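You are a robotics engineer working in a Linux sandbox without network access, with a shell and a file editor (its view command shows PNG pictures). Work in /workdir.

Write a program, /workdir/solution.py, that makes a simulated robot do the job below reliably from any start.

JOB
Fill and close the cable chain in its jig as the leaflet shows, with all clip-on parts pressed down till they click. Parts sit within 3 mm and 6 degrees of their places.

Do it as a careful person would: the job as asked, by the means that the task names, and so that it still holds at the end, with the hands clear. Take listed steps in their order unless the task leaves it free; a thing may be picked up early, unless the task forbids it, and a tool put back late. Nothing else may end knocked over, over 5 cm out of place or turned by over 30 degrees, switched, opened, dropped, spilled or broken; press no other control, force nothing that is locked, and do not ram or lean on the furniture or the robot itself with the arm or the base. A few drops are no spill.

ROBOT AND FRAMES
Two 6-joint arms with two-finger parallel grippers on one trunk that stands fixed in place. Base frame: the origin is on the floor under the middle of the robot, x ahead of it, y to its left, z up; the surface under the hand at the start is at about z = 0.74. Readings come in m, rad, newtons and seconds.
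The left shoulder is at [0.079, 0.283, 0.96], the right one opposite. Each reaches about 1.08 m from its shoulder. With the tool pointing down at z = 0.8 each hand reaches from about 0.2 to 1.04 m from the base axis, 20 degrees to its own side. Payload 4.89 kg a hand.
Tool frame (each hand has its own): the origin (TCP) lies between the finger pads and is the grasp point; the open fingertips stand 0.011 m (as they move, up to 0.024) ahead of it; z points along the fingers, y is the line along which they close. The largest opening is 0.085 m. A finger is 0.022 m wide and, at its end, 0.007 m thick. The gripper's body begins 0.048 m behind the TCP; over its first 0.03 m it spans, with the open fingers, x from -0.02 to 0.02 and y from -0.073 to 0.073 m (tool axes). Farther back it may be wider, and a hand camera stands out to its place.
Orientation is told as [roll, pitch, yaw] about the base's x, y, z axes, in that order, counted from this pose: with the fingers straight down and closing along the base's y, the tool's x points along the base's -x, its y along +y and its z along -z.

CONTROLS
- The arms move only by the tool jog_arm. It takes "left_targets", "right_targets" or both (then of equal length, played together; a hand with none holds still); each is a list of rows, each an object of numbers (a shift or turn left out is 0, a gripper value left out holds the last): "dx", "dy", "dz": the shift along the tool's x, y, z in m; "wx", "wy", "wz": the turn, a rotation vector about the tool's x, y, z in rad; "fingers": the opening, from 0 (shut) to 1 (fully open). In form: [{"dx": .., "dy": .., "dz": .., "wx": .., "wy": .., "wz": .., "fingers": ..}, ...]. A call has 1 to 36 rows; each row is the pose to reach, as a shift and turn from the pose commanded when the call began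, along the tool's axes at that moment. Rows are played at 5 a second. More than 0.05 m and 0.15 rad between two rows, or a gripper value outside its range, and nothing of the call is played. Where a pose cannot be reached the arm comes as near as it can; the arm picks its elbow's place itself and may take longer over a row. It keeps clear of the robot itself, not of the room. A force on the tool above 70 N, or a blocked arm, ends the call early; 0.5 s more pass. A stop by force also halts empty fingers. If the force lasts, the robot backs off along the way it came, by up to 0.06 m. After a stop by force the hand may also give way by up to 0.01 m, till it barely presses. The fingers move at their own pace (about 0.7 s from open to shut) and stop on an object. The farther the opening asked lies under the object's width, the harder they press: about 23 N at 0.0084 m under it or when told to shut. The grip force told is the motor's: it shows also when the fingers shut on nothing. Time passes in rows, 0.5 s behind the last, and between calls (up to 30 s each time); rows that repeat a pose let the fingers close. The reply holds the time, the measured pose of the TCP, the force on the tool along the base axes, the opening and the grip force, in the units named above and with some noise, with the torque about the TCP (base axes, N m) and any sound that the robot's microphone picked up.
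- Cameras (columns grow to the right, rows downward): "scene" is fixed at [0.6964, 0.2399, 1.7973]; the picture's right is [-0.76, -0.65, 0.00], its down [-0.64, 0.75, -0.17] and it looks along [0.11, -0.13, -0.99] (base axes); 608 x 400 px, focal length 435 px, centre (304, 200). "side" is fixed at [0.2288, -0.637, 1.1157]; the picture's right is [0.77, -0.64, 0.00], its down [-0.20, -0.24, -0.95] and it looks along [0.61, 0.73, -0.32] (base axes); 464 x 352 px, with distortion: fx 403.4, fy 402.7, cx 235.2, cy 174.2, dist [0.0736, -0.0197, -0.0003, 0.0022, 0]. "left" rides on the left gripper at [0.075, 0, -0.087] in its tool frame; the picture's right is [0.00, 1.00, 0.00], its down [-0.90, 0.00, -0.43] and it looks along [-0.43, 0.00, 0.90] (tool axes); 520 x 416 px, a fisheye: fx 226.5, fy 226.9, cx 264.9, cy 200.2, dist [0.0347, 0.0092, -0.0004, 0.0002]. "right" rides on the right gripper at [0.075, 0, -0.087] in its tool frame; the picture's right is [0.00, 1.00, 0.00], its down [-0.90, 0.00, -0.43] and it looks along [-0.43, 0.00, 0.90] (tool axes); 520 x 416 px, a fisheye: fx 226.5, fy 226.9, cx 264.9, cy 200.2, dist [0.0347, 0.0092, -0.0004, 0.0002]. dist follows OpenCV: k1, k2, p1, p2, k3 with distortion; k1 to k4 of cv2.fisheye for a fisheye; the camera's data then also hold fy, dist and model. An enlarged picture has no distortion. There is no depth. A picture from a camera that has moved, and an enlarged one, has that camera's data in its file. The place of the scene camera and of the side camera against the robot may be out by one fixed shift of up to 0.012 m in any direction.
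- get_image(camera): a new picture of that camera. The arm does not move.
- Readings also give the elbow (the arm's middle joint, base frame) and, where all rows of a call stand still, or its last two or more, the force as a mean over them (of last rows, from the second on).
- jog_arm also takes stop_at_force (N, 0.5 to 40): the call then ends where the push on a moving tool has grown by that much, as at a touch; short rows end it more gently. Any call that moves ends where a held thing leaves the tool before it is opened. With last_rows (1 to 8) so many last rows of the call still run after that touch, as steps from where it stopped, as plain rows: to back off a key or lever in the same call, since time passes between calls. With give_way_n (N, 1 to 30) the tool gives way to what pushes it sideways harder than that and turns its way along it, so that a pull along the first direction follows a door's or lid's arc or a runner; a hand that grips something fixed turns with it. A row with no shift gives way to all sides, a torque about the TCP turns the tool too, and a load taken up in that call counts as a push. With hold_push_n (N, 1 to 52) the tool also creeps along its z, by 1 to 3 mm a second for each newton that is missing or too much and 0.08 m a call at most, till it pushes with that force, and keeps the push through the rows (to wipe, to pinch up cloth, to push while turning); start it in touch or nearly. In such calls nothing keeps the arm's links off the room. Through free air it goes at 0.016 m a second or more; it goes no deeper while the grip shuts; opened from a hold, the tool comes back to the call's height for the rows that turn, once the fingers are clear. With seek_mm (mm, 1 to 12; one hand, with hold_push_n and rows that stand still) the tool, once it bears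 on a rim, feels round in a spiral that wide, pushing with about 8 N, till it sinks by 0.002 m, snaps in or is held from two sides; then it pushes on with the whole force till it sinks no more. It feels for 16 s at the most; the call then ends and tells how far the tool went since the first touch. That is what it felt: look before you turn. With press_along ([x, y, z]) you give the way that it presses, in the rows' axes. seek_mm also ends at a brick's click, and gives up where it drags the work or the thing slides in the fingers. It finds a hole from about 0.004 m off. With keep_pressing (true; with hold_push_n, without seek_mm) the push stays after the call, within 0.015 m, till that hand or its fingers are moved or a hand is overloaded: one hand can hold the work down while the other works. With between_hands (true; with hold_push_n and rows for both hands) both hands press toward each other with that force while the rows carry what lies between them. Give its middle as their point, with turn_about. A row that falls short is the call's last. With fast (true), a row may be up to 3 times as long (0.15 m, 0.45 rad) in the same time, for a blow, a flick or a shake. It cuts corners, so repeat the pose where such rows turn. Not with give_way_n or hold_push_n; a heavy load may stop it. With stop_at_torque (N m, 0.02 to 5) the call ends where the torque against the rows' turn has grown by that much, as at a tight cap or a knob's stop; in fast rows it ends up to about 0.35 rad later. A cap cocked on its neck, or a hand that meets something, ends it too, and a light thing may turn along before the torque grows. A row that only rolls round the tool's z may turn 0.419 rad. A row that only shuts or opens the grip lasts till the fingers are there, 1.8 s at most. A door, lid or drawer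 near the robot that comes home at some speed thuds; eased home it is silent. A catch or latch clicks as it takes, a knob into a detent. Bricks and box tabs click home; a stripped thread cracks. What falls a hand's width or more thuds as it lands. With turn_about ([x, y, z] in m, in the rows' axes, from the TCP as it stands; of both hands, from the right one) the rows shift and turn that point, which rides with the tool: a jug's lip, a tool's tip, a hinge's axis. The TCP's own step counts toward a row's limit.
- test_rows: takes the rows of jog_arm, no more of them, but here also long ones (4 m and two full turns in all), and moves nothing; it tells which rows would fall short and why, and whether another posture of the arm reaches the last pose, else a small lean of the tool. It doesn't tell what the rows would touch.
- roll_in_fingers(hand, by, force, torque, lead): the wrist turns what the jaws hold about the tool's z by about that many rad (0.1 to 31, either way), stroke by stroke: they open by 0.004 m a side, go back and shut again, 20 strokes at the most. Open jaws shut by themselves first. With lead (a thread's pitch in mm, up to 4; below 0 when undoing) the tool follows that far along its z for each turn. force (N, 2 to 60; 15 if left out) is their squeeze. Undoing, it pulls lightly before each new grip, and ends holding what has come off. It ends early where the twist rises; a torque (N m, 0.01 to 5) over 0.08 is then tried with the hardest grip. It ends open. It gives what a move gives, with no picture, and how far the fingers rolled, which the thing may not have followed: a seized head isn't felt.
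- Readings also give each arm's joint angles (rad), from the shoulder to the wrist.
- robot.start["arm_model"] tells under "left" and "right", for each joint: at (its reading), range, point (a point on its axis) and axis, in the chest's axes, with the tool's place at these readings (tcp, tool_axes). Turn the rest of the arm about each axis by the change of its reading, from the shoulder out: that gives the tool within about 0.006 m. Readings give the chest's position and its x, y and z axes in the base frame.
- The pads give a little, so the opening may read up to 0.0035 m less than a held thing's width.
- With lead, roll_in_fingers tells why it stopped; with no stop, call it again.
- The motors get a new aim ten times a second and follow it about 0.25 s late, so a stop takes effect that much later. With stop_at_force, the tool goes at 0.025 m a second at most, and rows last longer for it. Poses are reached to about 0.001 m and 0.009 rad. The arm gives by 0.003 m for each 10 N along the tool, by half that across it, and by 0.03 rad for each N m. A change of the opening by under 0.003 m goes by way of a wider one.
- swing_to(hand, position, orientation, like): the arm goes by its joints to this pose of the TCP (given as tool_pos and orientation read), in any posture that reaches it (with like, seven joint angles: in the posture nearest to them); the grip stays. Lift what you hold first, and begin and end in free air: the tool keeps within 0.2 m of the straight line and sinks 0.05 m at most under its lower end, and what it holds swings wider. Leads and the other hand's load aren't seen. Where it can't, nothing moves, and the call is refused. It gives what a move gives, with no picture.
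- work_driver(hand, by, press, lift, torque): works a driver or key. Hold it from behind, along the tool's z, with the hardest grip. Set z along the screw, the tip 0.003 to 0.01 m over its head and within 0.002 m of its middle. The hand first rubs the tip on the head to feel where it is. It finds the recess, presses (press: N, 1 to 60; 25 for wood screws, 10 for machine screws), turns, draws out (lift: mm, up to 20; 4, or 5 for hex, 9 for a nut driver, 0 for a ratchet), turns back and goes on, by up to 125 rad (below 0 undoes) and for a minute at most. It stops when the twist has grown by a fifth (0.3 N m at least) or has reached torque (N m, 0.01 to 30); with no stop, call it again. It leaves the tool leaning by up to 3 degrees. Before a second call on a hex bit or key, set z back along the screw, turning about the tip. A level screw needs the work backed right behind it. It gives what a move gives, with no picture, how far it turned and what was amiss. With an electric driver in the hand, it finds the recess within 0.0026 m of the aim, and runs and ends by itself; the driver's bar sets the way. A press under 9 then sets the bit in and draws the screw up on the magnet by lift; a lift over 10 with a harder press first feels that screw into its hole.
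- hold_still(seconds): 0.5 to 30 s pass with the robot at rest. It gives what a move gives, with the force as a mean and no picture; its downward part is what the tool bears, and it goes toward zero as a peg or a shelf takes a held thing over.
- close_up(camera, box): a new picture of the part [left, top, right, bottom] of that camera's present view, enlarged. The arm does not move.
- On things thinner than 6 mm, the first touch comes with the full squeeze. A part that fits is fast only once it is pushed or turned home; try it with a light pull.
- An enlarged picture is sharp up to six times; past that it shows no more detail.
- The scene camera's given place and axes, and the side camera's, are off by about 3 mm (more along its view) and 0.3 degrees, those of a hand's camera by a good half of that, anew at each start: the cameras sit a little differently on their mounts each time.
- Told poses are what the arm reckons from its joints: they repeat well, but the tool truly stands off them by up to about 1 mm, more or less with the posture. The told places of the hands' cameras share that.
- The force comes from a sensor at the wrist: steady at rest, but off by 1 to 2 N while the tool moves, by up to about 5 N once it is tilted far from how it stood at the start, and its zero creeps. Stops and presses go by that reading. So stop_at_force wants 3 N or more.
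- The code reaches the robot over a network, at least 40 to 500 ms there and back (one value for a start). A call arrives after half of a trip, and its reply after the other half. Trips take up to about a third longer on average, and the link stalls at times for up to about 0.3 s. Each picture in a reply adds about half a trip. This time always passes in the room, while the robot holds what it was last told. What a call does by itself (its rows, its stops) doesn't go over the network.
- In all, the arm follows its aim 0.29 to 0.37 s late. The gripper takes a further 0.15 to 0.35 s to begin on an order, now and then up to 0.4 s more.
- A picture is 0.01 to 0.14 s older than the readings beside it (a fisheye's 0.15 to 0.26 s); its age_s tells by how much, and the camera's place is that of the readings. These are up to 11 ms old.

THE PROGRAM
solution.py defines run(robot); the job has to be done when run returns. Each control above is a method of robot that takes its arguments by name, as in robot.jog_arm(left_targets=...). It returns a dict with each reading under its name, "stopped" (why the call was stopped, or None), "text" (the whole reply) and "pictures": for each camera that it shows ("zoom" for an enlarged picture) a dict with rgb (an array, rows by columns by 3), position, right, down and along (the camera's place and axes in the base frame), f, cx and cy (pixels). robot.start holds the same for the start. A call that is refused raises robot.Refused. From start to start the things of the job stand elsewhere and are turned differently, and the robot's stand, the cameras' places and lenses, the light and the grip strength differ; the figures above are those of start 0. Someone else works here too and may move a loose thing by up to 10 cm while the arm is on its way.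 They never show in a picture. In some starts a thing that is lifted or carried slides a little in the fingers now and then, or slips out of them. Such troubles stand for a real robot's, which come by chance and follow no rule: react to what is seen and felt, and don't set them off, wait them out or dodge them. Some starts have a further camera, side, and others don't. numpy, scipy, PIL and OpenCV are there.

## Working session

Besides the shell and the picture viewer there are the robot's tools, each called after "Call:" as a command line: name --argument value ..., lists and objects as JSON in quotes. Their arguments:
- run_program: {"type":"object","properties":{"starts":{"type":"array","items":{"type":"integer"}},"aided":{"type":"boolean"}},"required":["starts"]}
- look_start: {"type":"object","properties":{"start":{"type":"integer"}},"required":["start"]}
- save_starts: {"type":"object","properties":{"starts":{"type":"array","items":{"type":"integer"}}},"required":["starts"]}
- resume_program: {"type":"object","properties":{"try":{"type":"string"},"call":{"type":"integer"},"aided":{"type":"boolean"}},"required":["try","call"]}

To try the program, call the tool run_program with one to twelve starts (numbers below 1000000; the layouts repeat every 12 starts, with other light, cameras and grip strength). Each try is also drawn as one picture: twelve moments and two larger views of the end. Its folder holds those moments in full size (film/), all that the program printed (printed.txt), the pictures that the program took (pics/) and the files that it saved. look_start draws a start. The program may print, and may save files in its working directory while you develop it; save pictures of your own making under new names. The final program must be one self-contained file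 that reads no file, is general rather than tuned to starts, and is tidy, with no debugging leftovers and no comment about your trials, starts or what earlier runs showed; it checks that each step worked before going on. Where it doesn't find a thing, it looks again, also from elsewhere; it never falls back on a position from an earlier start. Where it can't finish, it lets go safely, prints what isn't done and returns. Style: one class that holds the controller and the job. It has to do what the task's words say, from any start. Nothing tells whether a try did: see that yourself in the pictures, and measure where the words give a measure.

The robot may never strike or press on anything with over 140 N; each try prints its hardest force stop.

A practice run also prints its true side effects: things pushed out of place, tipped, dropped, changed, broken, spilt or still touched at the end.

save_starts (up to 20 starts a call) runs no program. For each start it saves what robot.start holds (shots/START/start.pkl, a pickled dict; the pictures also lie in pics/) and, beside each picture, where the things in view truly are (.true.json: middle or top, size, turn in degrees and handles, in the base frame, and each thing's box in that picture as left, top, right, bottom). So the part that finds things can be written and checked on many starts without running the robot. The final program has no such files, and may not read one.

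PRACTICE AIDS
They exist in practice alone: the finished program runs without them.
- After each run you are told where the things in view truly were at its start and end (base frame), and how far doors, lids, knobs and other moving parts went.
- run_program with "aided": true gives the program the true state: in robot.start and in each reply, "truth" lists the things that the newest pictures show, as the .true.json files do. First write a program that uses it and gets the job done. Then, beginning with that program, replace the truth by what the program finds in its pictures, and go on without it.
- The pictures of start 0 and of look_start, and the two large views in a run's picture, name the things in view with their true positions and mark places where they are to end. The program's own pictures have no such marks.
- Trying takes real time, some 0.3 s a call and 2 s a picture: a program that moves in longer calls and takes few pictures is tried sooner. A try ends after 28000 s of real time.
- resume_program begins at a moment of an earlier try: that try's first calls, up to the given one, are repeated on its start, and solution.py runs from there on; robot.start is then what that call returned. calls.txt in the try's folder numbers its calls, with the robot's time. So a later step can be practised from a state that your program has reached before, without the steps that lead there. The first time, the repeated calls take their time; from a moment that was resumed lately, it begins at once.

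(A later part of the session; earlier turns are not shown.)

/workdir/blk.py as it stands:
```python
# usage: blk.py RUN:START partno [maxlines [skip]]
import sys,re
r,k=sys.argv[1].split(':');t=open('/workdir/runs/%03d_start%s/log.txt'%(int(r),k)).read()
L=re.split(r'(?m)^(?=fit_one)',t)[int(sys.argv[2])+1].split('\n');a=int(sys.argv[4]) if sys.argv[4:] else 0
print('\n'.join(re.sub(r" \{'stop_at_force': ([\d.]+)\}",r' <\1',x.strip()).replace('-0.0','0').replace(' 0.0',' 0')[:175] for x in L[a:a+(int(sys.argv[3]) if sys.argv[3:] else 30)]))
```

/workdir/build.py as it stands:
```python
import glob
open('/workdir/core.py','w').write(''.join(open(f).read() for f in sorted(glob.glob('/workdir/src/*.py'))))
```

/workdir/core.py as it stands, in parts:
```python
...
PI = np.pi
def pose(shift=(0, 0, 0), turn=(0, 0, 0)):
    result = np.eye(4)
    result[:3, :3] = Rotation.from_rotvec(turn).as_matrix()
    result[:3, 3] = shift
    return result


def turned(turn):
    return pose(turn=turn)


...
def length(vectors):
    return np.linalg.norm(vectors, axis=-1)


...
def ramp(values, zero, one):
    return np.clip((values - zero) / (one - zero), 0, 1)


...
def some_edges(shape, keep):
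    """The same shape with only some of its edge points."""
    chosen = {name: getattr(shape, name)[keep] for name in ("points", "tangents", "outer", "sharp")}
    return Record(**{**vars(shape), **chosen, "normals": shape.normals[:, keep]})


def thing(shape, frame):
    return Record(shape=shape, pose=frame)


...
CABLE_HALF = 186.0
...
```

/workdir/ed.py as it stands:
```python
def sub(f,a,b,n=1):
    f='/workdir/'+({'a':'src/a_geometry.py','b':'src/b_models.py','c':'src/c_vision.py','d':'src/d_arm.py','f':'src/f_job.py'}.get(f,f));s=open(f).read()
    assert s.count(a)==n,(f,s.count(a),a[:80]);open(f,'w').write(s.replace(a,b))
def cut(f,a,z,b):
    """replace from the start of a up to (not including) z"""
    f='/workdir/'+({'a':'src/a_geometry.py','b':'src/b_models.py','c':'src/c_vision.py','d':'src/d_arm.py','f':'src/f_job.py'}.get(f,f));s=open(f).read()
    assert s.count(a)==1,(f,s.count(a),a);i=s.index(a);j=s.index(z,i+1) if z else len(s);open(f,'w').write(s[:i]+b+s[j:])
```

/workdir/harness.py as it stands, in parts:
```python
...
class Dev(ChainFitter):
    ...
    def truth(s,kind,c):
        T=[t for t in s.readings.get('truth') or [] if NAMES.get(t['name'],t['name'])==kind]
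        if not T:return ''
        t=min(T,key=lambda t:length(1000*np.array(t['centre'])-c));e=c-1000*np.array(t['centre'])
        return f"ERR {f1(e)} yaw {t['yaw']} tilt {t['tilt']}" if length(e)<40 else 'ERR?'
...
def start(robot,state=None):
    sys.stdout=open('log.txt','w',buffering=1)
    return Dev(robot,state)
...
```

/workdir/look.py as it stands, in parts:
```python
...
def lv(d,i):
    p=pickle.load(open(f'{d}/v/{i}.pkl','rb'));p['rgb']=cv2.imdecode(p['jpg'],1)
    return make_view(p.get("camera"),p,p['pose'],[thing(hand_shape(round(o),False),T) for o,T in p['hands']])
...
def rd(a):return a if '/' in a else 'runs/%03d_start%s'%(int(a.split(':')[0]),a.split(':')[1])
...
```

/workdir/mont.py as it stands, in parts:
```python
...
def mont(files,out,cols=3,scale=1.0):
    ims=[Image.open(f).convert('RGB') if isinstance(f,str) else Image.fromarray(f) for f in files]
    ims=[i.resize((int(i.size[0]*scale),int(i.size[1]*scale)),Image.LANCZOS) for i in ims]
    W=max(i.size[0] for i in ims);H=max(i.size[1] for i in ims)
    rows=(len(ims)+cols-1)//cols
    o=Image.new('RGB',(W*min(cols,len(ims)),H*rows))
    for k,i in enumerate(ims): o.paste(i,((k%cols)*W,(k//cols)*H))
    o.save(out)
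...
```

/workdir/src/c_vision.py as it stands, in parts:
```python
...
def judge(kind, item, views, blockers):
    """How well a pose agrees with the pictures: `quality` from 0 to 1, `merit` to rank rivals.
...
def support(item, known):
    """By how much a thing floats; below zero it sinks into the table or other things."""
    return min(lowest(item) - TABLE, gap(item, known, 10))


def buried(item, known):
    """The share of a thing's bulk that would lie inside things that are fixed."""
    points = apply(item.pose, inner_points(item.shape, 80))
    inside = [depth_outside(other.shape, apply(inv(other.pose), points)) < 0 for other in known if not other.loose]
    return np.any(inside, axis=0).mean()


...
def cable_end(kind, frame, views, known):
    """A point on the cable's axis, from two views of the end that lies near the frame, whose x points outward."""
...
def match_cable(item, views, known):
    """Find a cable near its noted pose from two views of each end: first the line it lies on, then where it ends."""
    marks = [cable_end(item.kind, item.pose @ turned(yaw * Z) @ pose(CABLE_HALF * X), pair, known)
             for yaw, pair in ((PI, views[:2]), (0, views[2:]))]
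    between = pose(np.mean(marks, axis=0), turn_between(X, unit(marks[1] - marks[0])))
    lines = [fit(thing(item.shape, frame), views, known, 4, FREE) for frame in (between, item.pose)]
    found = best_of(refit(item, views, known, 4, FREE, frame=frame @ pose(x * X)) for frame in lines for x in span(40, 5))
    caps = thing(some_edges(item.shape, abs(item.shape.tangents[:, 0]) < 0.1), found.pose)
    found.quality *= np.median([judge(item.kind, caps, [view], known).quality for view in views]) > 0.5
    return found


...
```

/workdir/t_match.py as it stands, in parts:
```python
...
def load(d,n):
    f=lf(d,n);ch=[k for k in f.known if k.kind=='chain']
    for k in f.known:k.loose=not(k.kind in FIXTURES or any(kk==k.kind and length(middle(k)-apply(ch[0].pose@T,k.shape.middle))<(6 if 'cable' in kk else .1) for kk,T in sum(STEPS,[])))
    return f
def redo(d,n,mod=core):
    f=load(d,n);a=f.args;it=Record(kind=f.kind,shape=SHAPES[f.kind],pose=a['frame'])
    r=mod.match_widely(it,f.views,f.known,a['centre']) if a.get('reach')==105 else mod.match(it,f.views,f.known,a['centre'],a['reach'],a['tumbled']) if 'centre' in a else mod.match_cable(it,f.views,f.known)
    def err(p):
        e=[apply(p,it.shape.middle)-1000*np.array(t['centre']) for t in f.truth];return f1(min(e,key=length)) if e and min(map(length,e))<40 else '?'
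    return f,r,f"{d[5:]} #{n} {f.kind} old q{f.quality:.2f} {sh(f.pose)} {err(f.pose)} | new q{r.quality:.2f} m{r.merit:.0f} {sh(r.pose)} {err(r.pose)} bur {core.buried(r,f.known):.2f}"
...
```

```bash
cd /workdir && cat > t_cab3.py <<'E'
from t_match import *
import re
L=[]
for line in sorted(open('/tmp/c0.txt').readlines()+open('/tmp/c1.txt').readlines()):
    a=line.split()
    if a[2]=='grey' and (a[-1]!='ok' or float(a[8][1:])<0.93):L.append((rd(a[0]),a[0],int(a[1])))
out=[]
for d,tag,n in L[int(sys.argv[1])::2]:
    f,r,_=redo(d,n)
    e=length(r.pose[:3,3]-1000*np.array(f.truth[0]['centre'])) if f.truth else -1
    caps=thing(some_edges(r.shape,abs(r.shape.tangents[:,0])<0.1),r.pose)
    qs=[judge(f.kind,r,[v],f.known).quality for v in f.views];cs=[judge(f.kind,caps,[v],f.known).quality for v in f.views]
    print(tag,n,f'e{e:.1f} q{r.quality:.2f} m{r.merit:.0f} sup{support(r,f.known):.1f} bur{buried(r,f.known):.2f}',f1(r.pose[:3,3]),'Q',' '.join(f'{q:.2f}' for q in qs),'C',' '.join(f'{q:.2f}' for q in cs),flush=True)
E
(timeout 560 python t_cab3.py 0 > /tmp/d0.txt 2>&1 & timeout 560 python t_cab3.py 1 > /tmp/d1.txt 2>&1; wait); cat /tmp/d0.txt /tmp/d1.txt | sed 's/ e/ e /' | sort -k4 -g
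```

```text
14:3 294 e 0.4 q0.88 m618 sup-0.1 bur0.00 [843.1 -100.0 761.4] Q 0.90 0.88 0.96 0.88 C 1.00 0.97 1.00 0.98
14:10 292 e 0.6 q0.82 m656 sup-1.1 bur0.00 [843.8 99.7 760.5] Q 0.93 0.91 0.93 0.82 C 1.00 0.85 0.99 0.97
14:11 287 e 0.6 q0.83 m651 sup-0.6 bur0.00 [846.5 -50.8 761.2] Q 0.95 0.89 0.96 0.83 C 1.00 0.95 1.00 0.95
14:6 298 e 0.6 q0.89 m523 sup-0.3 bur0.00 [842.0 -100.2 760.5] Q 0.89 0.90 0.92 0.97 C 1.00 0.82 1.00 0.99
14:10 285 e 0.7 q0.92 m768 sup0.4 bur0.00 [1038.5 55.7 762.5] Q 0.96 0.92 1.00 0.99 C 0.88 0.34 1.00 0.97
14:4 286 e 0.7 q0.88 m623 sup0.4 bur0.00 [844.0 -151.0 761.7] Q 0.89 0.88 0.89 0.94 C 1.00 0.92 1.00 0.99
19:13 301 e 1.0 q0.82 m644 sup0.1 bur0.00 [843.4 -149.2 761.2] Q 0.91 0.82 0.94 0.89 C 1.00 0.97 1.00 0.97
21:31 331 e 1.0 q0.75 m538 sup-0.2 bur0.00 [845.3 -100.4 760.6] Q 0.91 0.75 0.98 0.98 C 1.00 0.83 1.00 1.00
19:17 334 e 1.1 q0.77 m688 sup-0.8 bur0.00 [843.5 100.4 760.2] Q 0.94 0.77 0.95 0.92 C 1.00 0.90 1.00 0.88
19:20 327 e 1.1 q0.81 m587 sup0.1 bur0.00 [842.4 -150.3 762.0] Q 0.91 0.81 0.98 0.88 C 1.00 0.95 1.00 0.93
21:38 336 e 1.1 q0.87 m767 sup-2.9 bur0.00 [1058.0 140.2 761.3] Q 0.98 0.87 0.99 1.00 C 1.00 0.07 1.00 1.00
19:12 368 e 1.3 q0.86 m652 sup-2.0 bur0.00 [842.9 98.4 759.7] Q 0.94 0.90 0.97 0.86 C 1.00 0.77 1.00 0.98
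21:34 343 e 1.3 q0.83 m663 sup-1.4 bur0.00 [844.3 99.3 762.1] Q 0.97 0.96 0.96 0.83 C 1.00 0.80 1.00 0.57
21:30 291 e 1.4 q0.85 m739 sup-2.4 bur0.00 [1055.5 -137.5 760.8] Q 1.00 1.00 1.00 0.85 C 1.00 1.00 1.00 0.99
21:28 294 e 1.5 q0.75 m602 sup-2.1 bur0.00 [844.8 -149.7 759.7] Q 0.93 0.76 0.92 0.75 C 1.00 0.91 1.00 0.86
19:21 305 e 1.6 q0.92 m599 sup-1.4 bur0.00 [844.8 -100.6 760.8] Q 0.92 0.92 0.99 0.94 C 1.00 0.86 1.00 0.63
21:38 345 e 2.0 q0.90 m824 sup-0.4 bur0.00 [1112.8 143.8 747.0] Q 0.92 0.90 0.91 0.90 C 0.82 0.81 1.00 0.93
21:30 296 e 2.2 q0.80 m491 sup-2.2 bur0.00 [842.2 -100.8 759.0] Q 0.85 0.80 0.97 0.94 C 1.00 0.89 1.00 1.00
19:14 313 e 2.5 q0.84 m730 sup-1.9 bur0.00 [1059.3 142.4 760.4] Q 0.84 0.99 1.00 1.00 C 0.32 0.99 1.00 1.00
14:1 453 e 5.9 q0.00 m450 sup-4.6 bur0.00 [1056.1 -112.8 761.6] Q 0.88 0.76 0.76 0.52 C 0.86 0.46 0.14 0.53
14:1 448 e 6.3 q0.59 m440 sup-4.6 bur0.01 [1055.7 -113.4 762.5] Q 0.78 0.87 0.62 0.59 C 0.99 0.96 0.11 0.42
14:1 385 e 7.2 q0.61 m424 sup-4.6 bur0.00 [1054.8 -113.3 762.2] Q 0.74 0.70 0.84 0.61 C 0.82 0.19 0.98 0.97
21:41 428 e 9.1 q0.69 m527 sup-2.6 bur0.01 [839.6 81.5 779.1] Q 0.69 0.75 0.95 0.93 C 0.86 0.86 1.00 0.97
14:1 375 e 9.4 q0.57 m407 sup-4.9 bur0.07 [1060.7 -113.2 752.7] Q 0.77 0.76 0.60 0.57 C 1.00 0.98 0.46 0.72
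14:1 390 e 11.4 q0.63 m429 sup-3.8 bur0.00 [1051.6 -113.2 766.7] Q 0.73 0.63 0.78 0.85 C 0.67 0.14 1.00 1.00
14:1 439 e 12.8 q0.00 m397 sup-4.2 bur0.00 [1049.9 -112.8 766.4] Q 0.70 0.74 0.78 0.58 C 0.57 0.32 0.09 0.53
21:41 481 e 25.4 q0.62 m212 sup-5.1 bur0.00 [818.6 80.9 804.4] Q 0.74 0.62 0.67 0.71 C 0.87 0.28 0.63 0.96
21:38 357 e 33.3 q0.00 m599 sup7.5 bur0.00 [1107.3 116.8 762.4] Q 0.83 0.87 0.79 0.79 C 0.18 0.39 0.22 0.44
21:38 341 e 41.5 q0.00 m608 sup5.2 bur0.00 [1109.9 106.2 760.1] Q 0.86 0.90 0.68 0.80 C 0.26 0.45 0.07 0.50
21:41 447 e 56.3 q0.00 m288 sup7.3 bur0.00 [802.6 115.6 762.6] Q 0.56 0.87 0.56 0.84 C 0.23 0.53 0.29 0.93
21:41 516 e 56.5 q0.56 m298 sup7.5 bur0.00 [802.5 115.8 762.6] Q 0.56 0.83 0.56 0.84 C 0.46 0.51 0.56 0.91
14:1 417 e 60.5 q0.92 m375 sup-2.5 bur0.00 [1119.4 -121.1 744.6] Q 0.94 0.93 0.81 0.79 C 0.95 0.60 0.33 0.49
21:38 343 e 60.6 q0.00 m549 sup-1.4 bur0.00 [1114.1 85.3 756.6] Q 0.86 0.70 0.71 0.73 C 0.25 0.40 0.15 0.47
21:38 351 e 61.1 q0.00 m600 sup-1.4 bur0.00 [1113.4 84.9 757.3] Q 0.87 0.89 0.69 0.75 C 0.33 0.34 0.25 0.47
21:38 385 e 69.8 q0.69 m604 sup-2.5 bur0.00 [1114.9 75.9 755.9] Q 0.93 0.76 0.71 0.69 C 0.97 0.90 0.24 0.47
21:38 361 e 70.1 q0.00 m611 sup-5.1 bur0.00 [1114.9 75.6 756.1] Q 0.96 0.75 0.76 0.66 C 1.00 0.66 0.21 0.32
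21:41 474 e 80.1 q0.59 m-38 sup1.8 bur0.00 [904.0 119.4 810.5] Q 0.59 0.65 0.46 0.44 C 0.58 0.81 0.59 0.54
21:41 452 e 81.7 q0.00 m-42 sup-4.2 bur0.05 [915.6 105.8 788.6] Q 0.94 0.00 0.42 0.48 C 0.00 0.00 0.08 0.46
21:41 421 e 191.1 q0.53 m-82 sup-3.8 bur0.04 [879.4 128.5 777.4] Q 0.49 0.55 0.72 0.29 C 0.65 0.68 0.52 0.27
21:38 339 e 261.2 q0.00 m-171 sup-5.5 bur0.00 [861.7 96.8 793.5] Q 0.55 0.38 0.50 0.21 C 0.48 0.34 0.59 0.10
19:14 410 e 262.8 q0.00 m393 sup-1.0 bur0.00 [1132.5 76.5 745.4] Q 0.94 0.98 0.85 0.91 C 0.71 0.98 0.13 0.29
19:14 371 e 263.1 q0.00 m395 sup-1.3 bur0.00 [1132.7 76.6 745.2] Q 0.93 0.98 0.87 0.91 C 0.71 0.98 0.18 0.28
19:14 320 e 263.4 q0.00 m401 sup-0.0 bur0.00 [1133.9 116.3 746.0] Q 0.92 0.93 0.89 0.93 C 0.45 0.55 0.29 0.39
19:14 337 e 264.3 q0.81 m397 sup-3.3 bur0.00 [1133.8 76.7 744.3] Q 0.98 0.98 0.81 0.87 C 1.00 0.97 0.21 0.23
19:14 343 e 264.4 q0.86 m393 sup-2.8 bur0.00 [1133.9 76.3 744.1] Q 0.94 0.96 0.86 0.92 C 0.76 0.93 0.14 0.33
19:14 347 e 267.6 q0.00 m411 sup-4.1 bur0.00 [1137.8 116.6 742.5] Q 0.91 0.94 0.90 0.93 C 0.38 0.58 0.39 0.36
19:14 356 e 270.5 q0.00 m434 sup-5.8 bur0.00 [1139.9 124.8 740.5] Q 0.90 0.93 0.97 0.93 C 0.25 0.46 1.00 0.48
```

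```bash
cd /workdir && python - <<'E'
from ed import *
sub('c','''    marks = [cable_end(item.kind, item.pose @ turned(yaw * Z) @ pose(CABLE_HALF * X), pair, known)
             for yaw, pair in ((PI, views[:2]), (0, views[2:]))]
''','''    pairs = views[:2], views[2:]
    marks = [cable_end(item.kind, item.pose @ turned(yaw * Z) @ pose(CABLE_HALF * X), pair, known)
             for yaw, pair in zip((PI, 0), pairs)]
''')
sub('c','''    found.quality *= np.median([judge(item.kind, caps, [view], known).quality for view in views]) > 0.5
''','''    ends = [max(judge(item.kind, caps, [view], known).quality for view in pair) for pair in pairs]
    found.quality *= ramp(min(ends), 0.3, 0.97)
''')
E
python build.py; cat b2.sh; ./b2.sh 21:30 15 '1,200' 150 0 | head -150
```

```text
#!/bin/bash
python blk.py $1 $2 1000 | cut -c1-${4:-150} | awk '/refit/{n++; if(n>'${5:-3}')next} !/refit/{n=0} {print}' | sed -n "$3p"
fit_one crossbar  c532 t1074 real1292 cpu208 MB418
advance crossbar  c532
match#316 crossbar q0.83 m346 [949.5 -363.9 752.3][-180.0 0 26.2] 1s ERR [-0.5 0.1 0.2] yaw -154.0 tilt 180
pick_up crossbar pass to seat 10.8 c538
take crossbar right cost 1.5+2.1 w19.8/31.8 tilt 30 tip[0.0 45.0 7.1] c538
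shut w20.0 F[-0.5 -0.5 2.9]
hand_over crossbar pass to seat 10.8 c546
c547 right [821.3 -132.6 849.1][-15.4 -22.5 114.6] F[-0.4 -0.2 0.1] w0.0  stopped in row 16 (right hand): the held thing left the tool; the commanded 
Trying again: the crossbar slipped out of the fingers.
check_chain c547
advance crossbar  c553
match#319 crossbar q0.47 m70 [795.7 -123.3 752.4][-0.8 71.4 -0.8] 10s ERR?
match#320 crossbar q0.65 m152 [817.9 9.0 757.8][-137.4 90.0 42.5] 10s ERR?
match#321 crossbar q0.48 m78 [812.7 -123.8 760.0][166.7 70.5 -13.9] 10s ERR?
match#322 crossbar q0.65 m144 [817.8 4.8 757.7][-167.7 90.0 12.4] 10s ERR?
match#324 crossbar q0.61 m82 [814.2 5.5 756.0][-62.1 -90.0 61.7] 9s ERR?
match#325 crossbar q0.36 m101 [832.2 -208.6 805.9][180.0 0 179.7] 11s ERR?
match#326 crossbar q0.48 m131 [855.4 -119.7 753.1][6.5 4.1 2.0] 11s ERR?
match#327 crossbar q0.64 m189 [872.8 -209.7 767.1][-6.7 59.5 156.0] 11s ERR [-0.3 2.7 3.2] yaw -35.0 tilt 60
match#328 crossbar q0.56 m149 [874.7 -204.0 766.6][3.1 -59.8 -20.8] 12s ERR [1.7 8.5 2.6] yaw -35.0 tilt 60
match#329 crossbar q0.50 m218 [872.9 -210.9 762.8][-14.0 57.3 151.3] 10s ERR [-0.2 1.2 -1.0] yaw -35.0 tilt 60
match#330 crossbar q0.17 m-140 [807.0 -376.2 785.8][0 56.1 -90.2] 10s ERR?
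match#331 crossbar q0.49 m33 [849.0 -263.4 810.2][95.8 -4.5 -96.0] 12s ERR?
match#332 crossbar q0.20 m-125 [908.4 -270.1 776.2][66.4 57.2 70.0] 11s ERR?
match#333 crossbar q0.56 m87 [960.5 -181.0 748.5][15.6 63.0 18.8] 12s ERR?
match#335 crossbar q0.17 m-118 [965.1 -190.3 797.2][114.0 -30.9 -102.4] 11s ERR?
nudge crossbar c589
shut w0.0 F[1.1 0 1.3]
advance crossbar  c597
match#337 crossbar q0.50 m73 [814.1 4.8 758.7][49.7 -90.0 -49.8] 10s ERR?
match#338 crossbar q0.47 m31 [815.9 -95.1 762.5][-134.1 74.8 45.1] 11s ERR?
match#339 crossbar q0.60 m62 [815.8 -94.4 756.3][-167.8 -79.9 168.6] 11s ERR?
match#340 crossbar q0.46 m153 [848.4 -208.9 771.9][-2.9 -5.2 -0.2] 11s ERR [-20.2 2.4 10.9] yaw -35.0 tilt 60
match#341 crossbar q0.55 m78 [811.7 -11.6 748.8][0.0 0 0.6] 11s ERR?
match#342 crossbar q0.37 m87 [848.2 -211.9 771.5][0.0 0 -0.4] 10s ERR [-19.8 -0.9 10.6] yaw -35.0 tilt 60
match#343 crossbar q0.57 m21 [817.3 -201.2 767.8][97.9 -77.1 -98.1] 11s ERR?
match#344 crossbar q0.58 m64 [856.4 -100.8 773.9][179.5 -7.4 -0.4] 11s ERR?
match#345 crossbar q0.45 m160 [863.9 -207.2 760.0][-2.0 2.2 155.8] 11s ERR [-4.4 3.7 -1.0] yaw -35.0 tilt 60
match#346 crossbar q0.69 m41 [853.0 -104.7 775.9][160.6 87.6 161.5] 11s ERR?
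match#347 crossbar q0.22 m-136 [820.6 -391.0 797.0][179.2 55.3 -91.0] 10s ERR?
match#348 crossbar q0.48 m110 [856.3 -219.3 748.9][0.0 0 0.1] 10s ERR [-11.7 -8.3 -12.0] yaw -35.0 tilt 60
match#349 crossbar q0.17 m-103 [909.9 -262.8 771.3][60.6 62.6 63.7] 10s ERR?
match#350 crossbar q0.51 m60 [961.6 -180.9 748.5][15.7 56.8 19.4] 11s ERR?
match#351 crossbar q0.52 m80 [834.3 -231.6 799.6][149.1 67.6 149.6] 10s ERR?
match#352 crossbar q0.16 m-101 [843.4 -410.0 790.1][170.7 86.9 -99.5] 9s ERR?
match#353 crossbar q0.56 m64 [838.0 -258.9 811.6][90.0 0 88.7] 10s ERR?
match#354 crossbar q0.36 m-110 [1051.9 -360.5 844.6][141.3 -21.6 -88.1] 10s ERR?
match#355 crossbar q0.26 m-34 [1076.5 -248.6 768.5][6.7 33.9 10.1] 11s ERR?
match#356 crossbar q0.55 m123 [852.1 -230.9 773.7][-22.6 88.5 157.1] 11s ERR [-22.0 -19.8 6.8] yaw -35.0 tilt 60
survey  True  c645 t1539 real2155 cpu618 MB418
match#357 crossbar q0.34 m-23 [586.9 -119.5 785.5][90.0 0 90.4] 0s ERR?
match#358 crossbar q0.42 m-17 [586.3 151.9 749.9][-175.4 90.0 -175.2] 0s ERR?
match#359 crossbar q0.41 m-25 [586.7 4.8 749.9][-176.8 90.0 -176.6] 0s ERR?
match#360 crossbar q0.41 m-20 [586.5 93.0 749.9][-179.0 90.0 -178.8] 0s ERR?
match#361 crossbar q0.00 m0 [1117.9 23.0 752.1][180.0 0 0] 0s ERR?
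match#362 crossbar q0.53 m-19 [851.8 286.7 749.9][172.4 90.0 -71.1] 0s ERR?
match#363 crossbar q0.36 m-67 [874.8 87.9 785.5][90.0 0 -95.5] 1s ERR?
match#364 crossbar q0.51 m-27 [812.3 267.0 749.9][-116.7 90.0 0] 0s ERR?
match#366 crossbar q0.33 m-53 [848.8 281.1 746.9][-177.3 72.4 -60.3] 9s ERR?
pick_up crossbar pass 13.9 c665
take crossbar right cost 2.1+4.0 w5.0/12.0 tilt 31 tip[10.4 -10.6 9.5] c665
shut w0.0 F[0.4 1.4 -0.3]
Trying again: the fingers did not close on the crossbar as they should.
check_chain c675
advance crossbar  c681
match#369 crossbar q0.80 m439 [809.8 -301.3 740.8][0 0 54.8] 1s ERR?
match#370 crossbar q0.53 m85 [832.6 -230.8 774.8][-176.2 81.6 -176.6] 11s ERR [-28.4 -19.8 6.9] yaw -38.0 tilt 64
match#371 crossbar q0.68 m138 [794.7 -119.7 755.5][-4.8 71.0 -5.0] 12s ERR?
match#372 crossbar q0.66 m125 [795.0 -94.6 755.8][13.3 -70.0 166.1] 12s ERR?
match#373 crossbar q0.69 m136 [794.8 -111.5 755.4][5.2 -70.8 174.5] 12s ERR?
match#374 crossbar q0.66 m130 [813.5 5.3 759.9][-167.6 70.4 12.0] 12s ERR?
match#375 crossbar q0.31 m-2 [817.8 -138.4 753.4][0.9 -5.7 -0.5] 11s ERR?
match#376 crossbar q0.59 m173 [831.4 -224.1 779.5][19.2 78.0 18.6] 12s ERR [-29.7 -13.2 13.7] yaw -38.0 tilt 64
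match#377 crossbar q0.31 m-1 [831.9 -118.6 802.4][89.2 2.3 92.4] 12s ERR?
match#378 crossbar q0.59 m33 [954.4 -190.9 794.4][-125.0 25.3 73.9] 11s ERR?
match#379 crossbar q0.76 m147 [945.0 -173.6 771.6][-46.8 -43.6 -120.9] 11s ERR?
match#380 crossbar q0.50 m125 [830.6 -222.0 780.0][-0.1 77.4 -0.4] 10s ERR [-30.5 -11.0 14.3] yaw -38.0 tilt 64
match#381 crossbar q0.24 m-66 [828.7 -394.5 796.0][-179.5 -72.1 89.4] 11s ERR?
match#382 crossbar q0.38 m66 [856.2 -220.5 769.0][-178.6 -0.4 0.8] 11s ERR [-10.7 -9.3 -4.1] yaw -38.0 tilt 64
match#383 crossbar q0.22 m-132 [911.6 -262.6 770.1][54.0 53.2 59.7] 11s ERR?
match#384 crossbar q0.61 m102 [959.0 -195.5 753.7][16.3 -56.9 162.2] 11s ERR?
match#386 crossbar q0.31 m2 [975.7 -175.4 757.8][177.5 50.6 -2.6] 9s ERR?
match#387 crossbar q0.12 m-116 [849.7 -410.1 790.7][-173.0 -86.6 82.7] 10s ERR?
match#388 crossbar q0.05 m-52 [851.9 -369.4 809.7][161.9 -90.0 108.4] 10s ERR?
match#389 crossbar q-0.40 m-160 [1073.1 -378.8 846.4][76.1 9.3 -75.9] 10s ERR?
match#390 crossbar q0.22 m-68 [1064.8 -258.7 777.1][5.4 46.0 8.6] 10s ERR?
survey  True  c729 t1828 real2647 cpu878 MB418
match#391 crossbar q0.37 m-20 [586.9 -119.5 785.5][90.0 0 89.9] 0s ERR?
match#392 crossbar q0.39 m-15 [586.4 148.0 785.5][90.0 0 90.3] 0s ERR?
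match#393 crossbar q0.35 m-18 [588.4 146.4 752.1][180.0 0 0.2] 0s ERR?
match#394 crossbar q0.41 m-24 [586.7 7.2 749.9][-179.0 90.0 -178.8] 0s ERR?
match#395 crossbar q0.00 m0 [1116.2 24.1 752.2][-180.0 0 -0.2] 0s ERR?
match#396 crossbar q0.56 m2 [835.1 299.4 749.9][-64.2 90.0 -127.6] 0s ERR?
match#397 crossbar q0.38 m-61 [856.5 92.7 785.5][90.0 0 80.2] 1s ERR?
match#398 crossbar q0.54 m-4 [776.6 270.0 749.9][3.1 90.0 -60.2] 0s ERR?
match#400 crossbar q0.48 m-43 [835.3 298.1 745.2][0.7 78.4 -62.6] 7s ERR?
survey  True  c749 t1885 real2694 cpu895 MB418
match#401 crossbar q0.36 m-21 [586.9 -124.2 785.5][90.0 0 90.1] 0s ERR?
match#402 crossbar q0.42 m-18 [586.3 164.1 749.9][177.3 90.0 177.4] 0s ERR?
match#403 crossbar q0.38 m-20 [586.5 86.8 785.5][90.0 0 90.4] 0s ERR?
match#404 crossbar q0.41 m-27 [586.7 1.1 749.9][-172.0 90.0 -171.8] 0s ERR?
match#405 crossbar q0.54 m-4 [774.0 268.7 749.9][63.4 90.0 0] 0s ERR?
match#406 crossbar q0.53 m-6 [805.3 284.5 749.9][-12.3 90.0 -75.6] 0s ERR?
match#407 crossbar q0.52 m-12 [699.8 231.4 749.9][4.0 90.0 -59.3] 0s ERR?
match#408 crossbar q0.00 m0 [1116.6 22.2 752.2][180.0 0 0.8] 0s ERR?
match#410 crossbar q0.07 m-142 [761.1 256.7 746.4][-28.0 86.9 -91.6] 7s ERR?
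pick_up crossbar pass to seat 14.5 c769
take crossbar right cost 4.1+1.5 w5.0/8.5 tilt 31 tip[-8.6 -9.6 9.5] c769
shut w0.0 F[0.6 1.7 0.1]
Trying again: the fingers did not close on the crossbar as they should.
check_chain c779
advance crossbar  c785
match#413 crossbar q0.55 m98 [851.4 -229.0 776.0][69.4 -86.4 -69.3] 13s ERR [-21.6 -18.0 9.1] yaw -38.0 tilt 64
match#414 crossbar q0.47 m50 [795.9 -117.8 752.5][-6.5 -69.7 -173.0] 15s ERR?
match#415 crossbar q0.61 m118 [812.5 4.7 757.4][168.8 -80.9 -168.9] 12s ERR?
match#416 crossbar q0.46 m49 [813.0 -94.0 759.0][171.3 71.4 -8.9] 11s ERR?
match#417 crossbar q0.58 m115 [812.5 11.6 756.9][-173.9 81.0 5.9] 11s ERR?
match#419 crossbar q0.56 m65 [795.6 3.4 753.3][-2.7 72.3 -3.0] 12s ERR?
match#420 crossbar q0.65 m121 [831.1 -233.9 784.4][0.0 0 0.4] 14s ERR?
match#421 crossbar q0.39 m69 [829.3 -142.7 782.7][0.8 -9.7 174.5] 14s ERR [-38.7 7.3 4.7] yaw 90.0 tilt 0
match#422 crossbar q0.50 m78 [853.6 -207.3 770.4][-103.8 90.0 -122.7] 14s ERR [-7.6 1.7 3.4] yaw -38.0 tilt 64
match#423 crossbar q0.62 m77 [949.8 -169.5 766.1][-40.5 -45.9 -128.8] 14s ERR?
match#424 crossbar q0.39 m38 [829.4 -233.2 784.6][0.2 0 -1.2] 12s ERR?
match#425 crossbar q0.10 m-172 [824.6 -391.9 800.7][0.7 76.3 90.6] 12s ERR?
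match#426 crossbar q0.56 m120 [832.5 -232.4 784.3][0 0 179.9] 14s ERR?
match#427 crossbar q0.34 m-164 [886.9 -321.4 763.9][0.6 76.2 -89.3] 12s ERR?
match#428 crossbar q0.57 m63 [977.2 -178.3 759.2][-176.1 57.0 5.8] 14s ERR?
match#429 crossbar q0.33 m85 [850.4 -216.5 783.5][31.1 -39.7 -17.5] 12s ERR [-20.8 -7.5 20.5] yaw -38.0 tilt 64
match#430 crossbar q0.12 m-123 [859.8 -410.1 790.4][165.1 86.9 -105.3] 12s ERR?
match#431 crossbar q0.56 m65 [838.1 -260.1 809.0][90.0 0 100.3] 13s ERR?
match#432 crossbar q-0.41 m-165 [1074.8 -375.5 839.4][78.6 12.5 -67.9] 12s ERR?
match#433 crossbar q0.38 m-43 [1066.2 -287.3 776.5][-43.0 -17.0 -108.9] 13s ERR?
match#434 crossbar q0.50 m85 [851.4 -239.5 774.3][-49.9 88.5 129.9] 13s ERR [-21.7 -28.5 7.4] yaw -38.0 tilt 64
pick_up crossbar pass 10.6 c839
take crossbar left cost 0.8+0.5 w5.0/12.0 tilt 18 tip[-3.0 20.0 9.5] c839
shut w0.0 F[1.2 1.9 -0.5]
Trying again: the fingers did not close on the crossbar as they should.
check_chain c849
advance crossbar  c857
match#438 crossbar q0.42 m12 [797.4 17.8 756.8][-8.3 79.4 -9.3] 11s ERR?
match#439 crossbar q0.29 m-14 [814.4 -170.0 753.6][112.6 87.9 -67.6] 11s ERR?
match#440 crossbar q0.71 m112 [814.1 3.1 759.0][93.7 -85.0 -92.9] 10s ERR?
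match#441 crossbar q0.43 m165 [844.6 -205.1 779.3][2.6 -13.4 0.1] 11s ERR [-23.8 5.6 18.2] yaw -38.0 tilt 64
match#442 crossbar q0.58 m138 [815.0 -23.2 779.5][2.4 10.5 -180.0] 11s ERR?
match#443 crossbar q0.28 m-17 [835.2 -243.4 795.1][94.2 -4.1 88.7] 10s ERR?
match#444 crossbar q0.52 m133 [821.8 -160.5 795.5][2.0 51.7 1.0] 10s ERR?
match#445 crossbar q0.72 m151 [870.6 -211.9 765.6][48.5 -74.9 -63.2] 10s ERR [-2.2 0.5 -0.3] yaw -38.0 tilt 64
match#446 crossbar q0.46 m140 [857.5 -200.2 771.5][-169.9 -63.5 -23.7] 11s ERR [-4.2 9.7 1.9] yaw -38.0 tilt 64
match#447 crossbar q0.55 m110 [869.7 -214.0 768.8][43.5 -76.5 -58.6] 10s ERR [-3.1 -1.5 2.9] yaw -38.0 tilt 64
match#448 crossbar q0.23 m-101 [823.5 -376.6 790.8][-1.6 71.1 -91.8] 10s ERR?
```

```bash
cd /workdir && cat look.py | head -40; python - <<'E'
import pickle,glob
for d in sorted(glob.glob('runs/021_*')+glob.glob('runs/019_*')):
    L=[]
    for p in glob.glob(d+'/v/[0-9]*.pkl'):
        v=pickle.load(open(p,'rb'))
        if v['camera']=='scene' and v['f']<600:L.append(int(p.split('/')[-1][:-4]))
    print(d,sorted(L))
E
ls runs/021_start30/pics | head -5; ls runs/021_start30/pics | wc -l; df -h /workdir | tail -1
```

```text
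# usage: look.py rundir fitnumbers...  (prefix v for a plain view)
from harness import *
import glob
def lv(d,i):
    p=pickle.load(open(f'{d}/v/{i}.pkl','rb'));p['rgb']=cv2.imdecode(p['jpg'],1)
    return make_view(p.get("camera"),p,p['pose'],[thing(hand_shape(round(o),False),T) for o,T in p['hands']])
def lf(d,n):
    f=Record(**pickle.load(open(f'{d}/v/f{n}.pkl','rb')))
    f.views=[lv(d,i) for i in f.views];f.known=[Record(kind=k,shape=SHAPES[k],pose=p) for k,p in f.known if k!='leaflet'];f.item=Record(kind=f.kind,shape=SHAPES[f.kind],pose=f.pose);return f
def rd(a):return a if '/' in a else 'runs/%03d_start%s'%(int(a.split(':')[0]),a.split(':')[1])
if __name__=='__main__':
    ims=[]
    for n in sys.argv[1:]:
        if ':' in n or '/' in n:d=rd(n)
        elif n[0]=='v':ims.append(overlay(lv(d,n[1:]),[],[],1))
        else:
            f=lf(d,n.strip('ka'))
            for v in f.views:
                im=overlay(v,[f.item]+(f.known if 'k' in n else []),f.known,2,crop=None if n[-1] in 'ka' else 400)
                im=cv2.resize(im,(400,400*im.shape[0]//im.shape[1]),interpolation=cv2.INTER_AREA);cv2.putText(im,d.split('start')[-1]+' #'+n,(3,14),0,.5,(0,0,255),1);ims.append(im)
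    mont(ims,'pics/a.png',4,1)
def ls(a,n):
    d=rd(a);st=pickle.load(open(f'{d}/s/{n}.pkl','rb'));c=ChainFitter(Record(start=pickle.load(open(d+'/s/start.pkl','rb'))))
    c.mounts=st['mounts'];c.readings=st['readings']
    for t,x in zip(c.things,[x for x in st['things'] if x['kind']!='leaflet']):vars(t).update(x)
    return c
def near(c,kind,p):return min([t for t in c.things if t.kind==kind and t.pose is not None],key=lambda t:length(middle(t)[:2]-p))
def dw(x):return f"{x.hand[0]} c{x.cost:.1f}+{x.hold:.1f} w{x.width:.0f} t{np.degrees(np.arccos(min(1,-x.tool[2,2]))):.0f} tip{f1(apply(x.grip,tip_lead(x.width)*Z))}"
def dp(p):return 'NONE' if not p else f"{'HO' if p.meeting is not None else '->'} {p.cost:.1f} {dw(p.take)} | {dw(p.put)}"
runs/019_start12 [3, 22, 454, 504]
runs/019_start13 [3, 22, 344, 401]
runs/019_start14 [3, 22, 430, 474, 498, 511, 526, 543, 556, 571, 594, 607, 620, 643, 656, 671, 694, 707, 720, 743, 756, 769, 792, 805, 818]
runs/019_start17 [3, 22, 329, 338, 347, 423, 481, 515, 629, 639, 649, 699, 709, 746, 756, 766, 814, 824]
runs/019_start20 [3, 22, 720, 728, 750, 758, 946, 969, 1008, 1030, 1069, 1091, 1130, 1152]
runs/019_start21 [3, 22, 301]
runs/021_start28 [5, 32]
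runs/021_start30 [5, 31, 648, 732, 752, 908]
runs/021_start31 [5, 32]
runs/021_start34 [5, 31]
runs/021_start38 [5, 31, 199, 504, 641, 659, 677, 713, 731, 750, 786, 804, 822, 858, 876, 894, 930, 948, 966, 1002, 1020, 1038, 1074, 1093, 1111]
runs/021_start41 [5, 31, 622, 638, 654, 688, 704, 720, 754, 770, 786, 820, 836, 852, 886, 902, 918, 952, 968, 984, 1018, 1034, 1050, 1170, 1233, 1270, 1291, 1330, 1351, 1381, 1420, 1441, 1478, 1526, 1547, 1568]
000_left.json
000_left.png
000_right.json
000_right.png
000_scene.json
634
/dev/vda        252G  5.5G   76G   7% /
```

```bash
cd /workdir && cat > t_diff.py <<'E'
from look import *
d=rd(sys.argv[1]);a,b=lv(d,sys.argv[2]),lv(d,sys.argv[3])
D=length(a.rgb/a.white-b.rgb/b.white)
print(a.white,b.white,np.percentile(D,[50,90,99]))
ims=[np.clip(v.rgb,0,255).astype(np.uint8) for v in (a,b)]+[np.dstack([np.clip(D*600,0,255).astype(np.uint8)]*3)]
if len(sys.argv)>4:
    c=lv(d,sys.argv[4]);D=length(c.rgb/c.white-b.rgb/b.white);ims.append(np.dstack([np.clip(D*600,0,255).astype(np.uint8)]*3));print(c.white,np.percentile(D,[50,90,99]))
mont(ims,'pics/a.png',2,1)
E
python t_diff.py 21:30 31 648 732
```

```text
[203.17 200.11 196.21] [204.13 201.06 197.  ] [0.01 0.08 1.15]
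[204.22 201.13 197.04] [0.01 0.02 0.04]
```

View /workdir/pics/a.png

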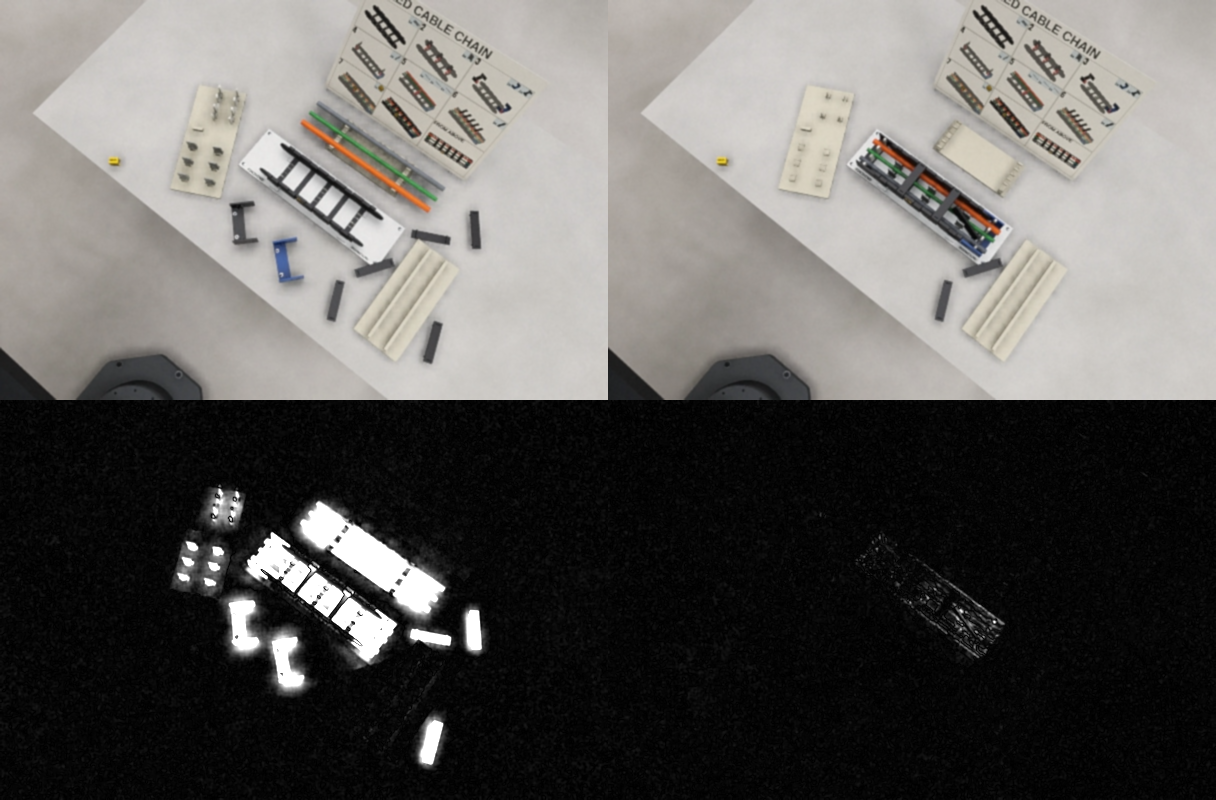

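```bash
cd /workdir && ./b2.sh 21:30 15 '151,300' 150 0 | grep -v 'ERR?' ; python - <<'E'
import pickle,glob,numpy as np
for d in sorted(glob.glob('runs/0[12]*_*/s/start.pkl'))[-22:]:
    p=pickle.load(open(d,'rb'))['pictures']['scene'];print(d[5:17],np.round(p['position'],2),np.round(p['along'],2),round(p['f']),p['rgb'].shape[:2],p.get('model'))
E
```

```text
match#449 crossbar q0.55 m116 [851.1 -215.4 796.7][175.5 -5.7 0.5] 10s ERR [-15.3 -4.8 23.7] yaw -38.0 tilt 64
match#452 crossbar q0.48 m111 [847.8 -210.0 766.7][-7.4 -0.3 -1.9] 10s ERR [-19.2 1.8 5.7] yaw -38.0 tilt 64
survey  True  c905 t2494 real3580 cpu1433 MB418
pick_up crossbar pass to seat 11.5 c925
take crossbar right cost 0.6+0.4 w5.0/17.0 tilt 13 tip[3.0 -16.0 9.5] c925
shut w4.8 F[0.1 1.1 0.1]
hand_over crossbar pass to seat 11.5 c935
shut w20.8 F[0.8 3.0 -0.8]
insert crossbar left cost 0.4+1.0 w19.8/24.8 tilt 15 tip[0.0 20.4 8.0]  c950
c958 left [843.6 0 808.3][-0.3 -15.1 0.6] F[0.6 2.1 0.5] w20.0 <5 heard: snap FORCE
ended at [0.0 0.4 1.1][0.0 0 -0.2] clicked True
MISFIT crossbar [-0.1 1.0 0] 0.2

014_start7/s [0.65 0.23 1.78] [ 0.12 -0.29 -0.95] 422 (400, 608) None
015_start12/ [0.68 0.06 1.82] [ 0.12  0.04 -0.99] 406 (400, 608) None
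015_start13/ [0.6  0.19 1.76] [ 0.18 -0.3  -0.94] 496 (400, 608) None
015_start14/ [0.65 0.22 1.8 ] [ 0.13 -0.06 -0.99] 354 (400, 608) None
015_start17/ [ 0.71 -0.1   1.81] [ 0.11  0.22 -0.97] 441 (400, 608) None
015_start20/ [ 0.68 -0.25  1.82] [ 0.05  0.1  -0.99] 375 (400, 608) None
015_start21/ [0.6  0.01 1.84] [ 0.29 -0.14 -0.95] 510 (400, 608) None
016_start21/ [0.6  0.01 1.84] [ 0.29 -0.14 -0.95] 510 (400, 608) None
017_start12/ [0.68 0.06 1.82] [ 0.12  0.04 -0.99] 406 (400, 608) None
018_start12/ [0.68 0.06 1.82] [ 0.12  0.04 -0.99] 406 (400, 608) None
019_start12/ [0.68 0.06 1.82] [ 0.12  0.04 -0.99] 406 (400, 608) None
019_start13/ [0.6  0.19 1.76] [ 0.18 -0.3  -0.94] 496 (400, 608) None
019_start14/ [0.65 0.22 1.8 ] [ 0.13 -0.06 -0.99] 354 (400, 608) None
019_start17/ [ 0.71 -0.1   1.81] [ 0.11  0.22 -0.97] 441 (400, 608) None
019_start20/ [ 0.68 -0.25  1.82] [ 0.05  0.1  -0.99] 375 (400, 608) None
019_start21/ [0.6  0.01 1.84] [ 0.29 -0.14 -0.95] 510 (400, 608) None
021_start28/ [ 0.66 -0.2   1.81] [ 0.1   0.05 -0.99] 396 (400, 608) None
021_start30/ [ 0.6  -0.25  1.85] [ 0.21  0.16 -0.97] 481 (400, 608) None
021_start31/ [0.62 0.1  1.82] [ 0.15 -0.19 -0.97] 464 (400, 608) None
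021_start34/ [ 0.61 -0.06  1.86] [ 0.12  0.19 -0.98] 391 (400, 608) None
021_start38/ [0.69 0.24 1.8 ] [ 0.09 -0.12 -0.99] 407 (400, 608) None
021_start41/ [0.57 0.11 1.82] [ 0.21  0.03 -0.98] 414 (400, 608) None
```

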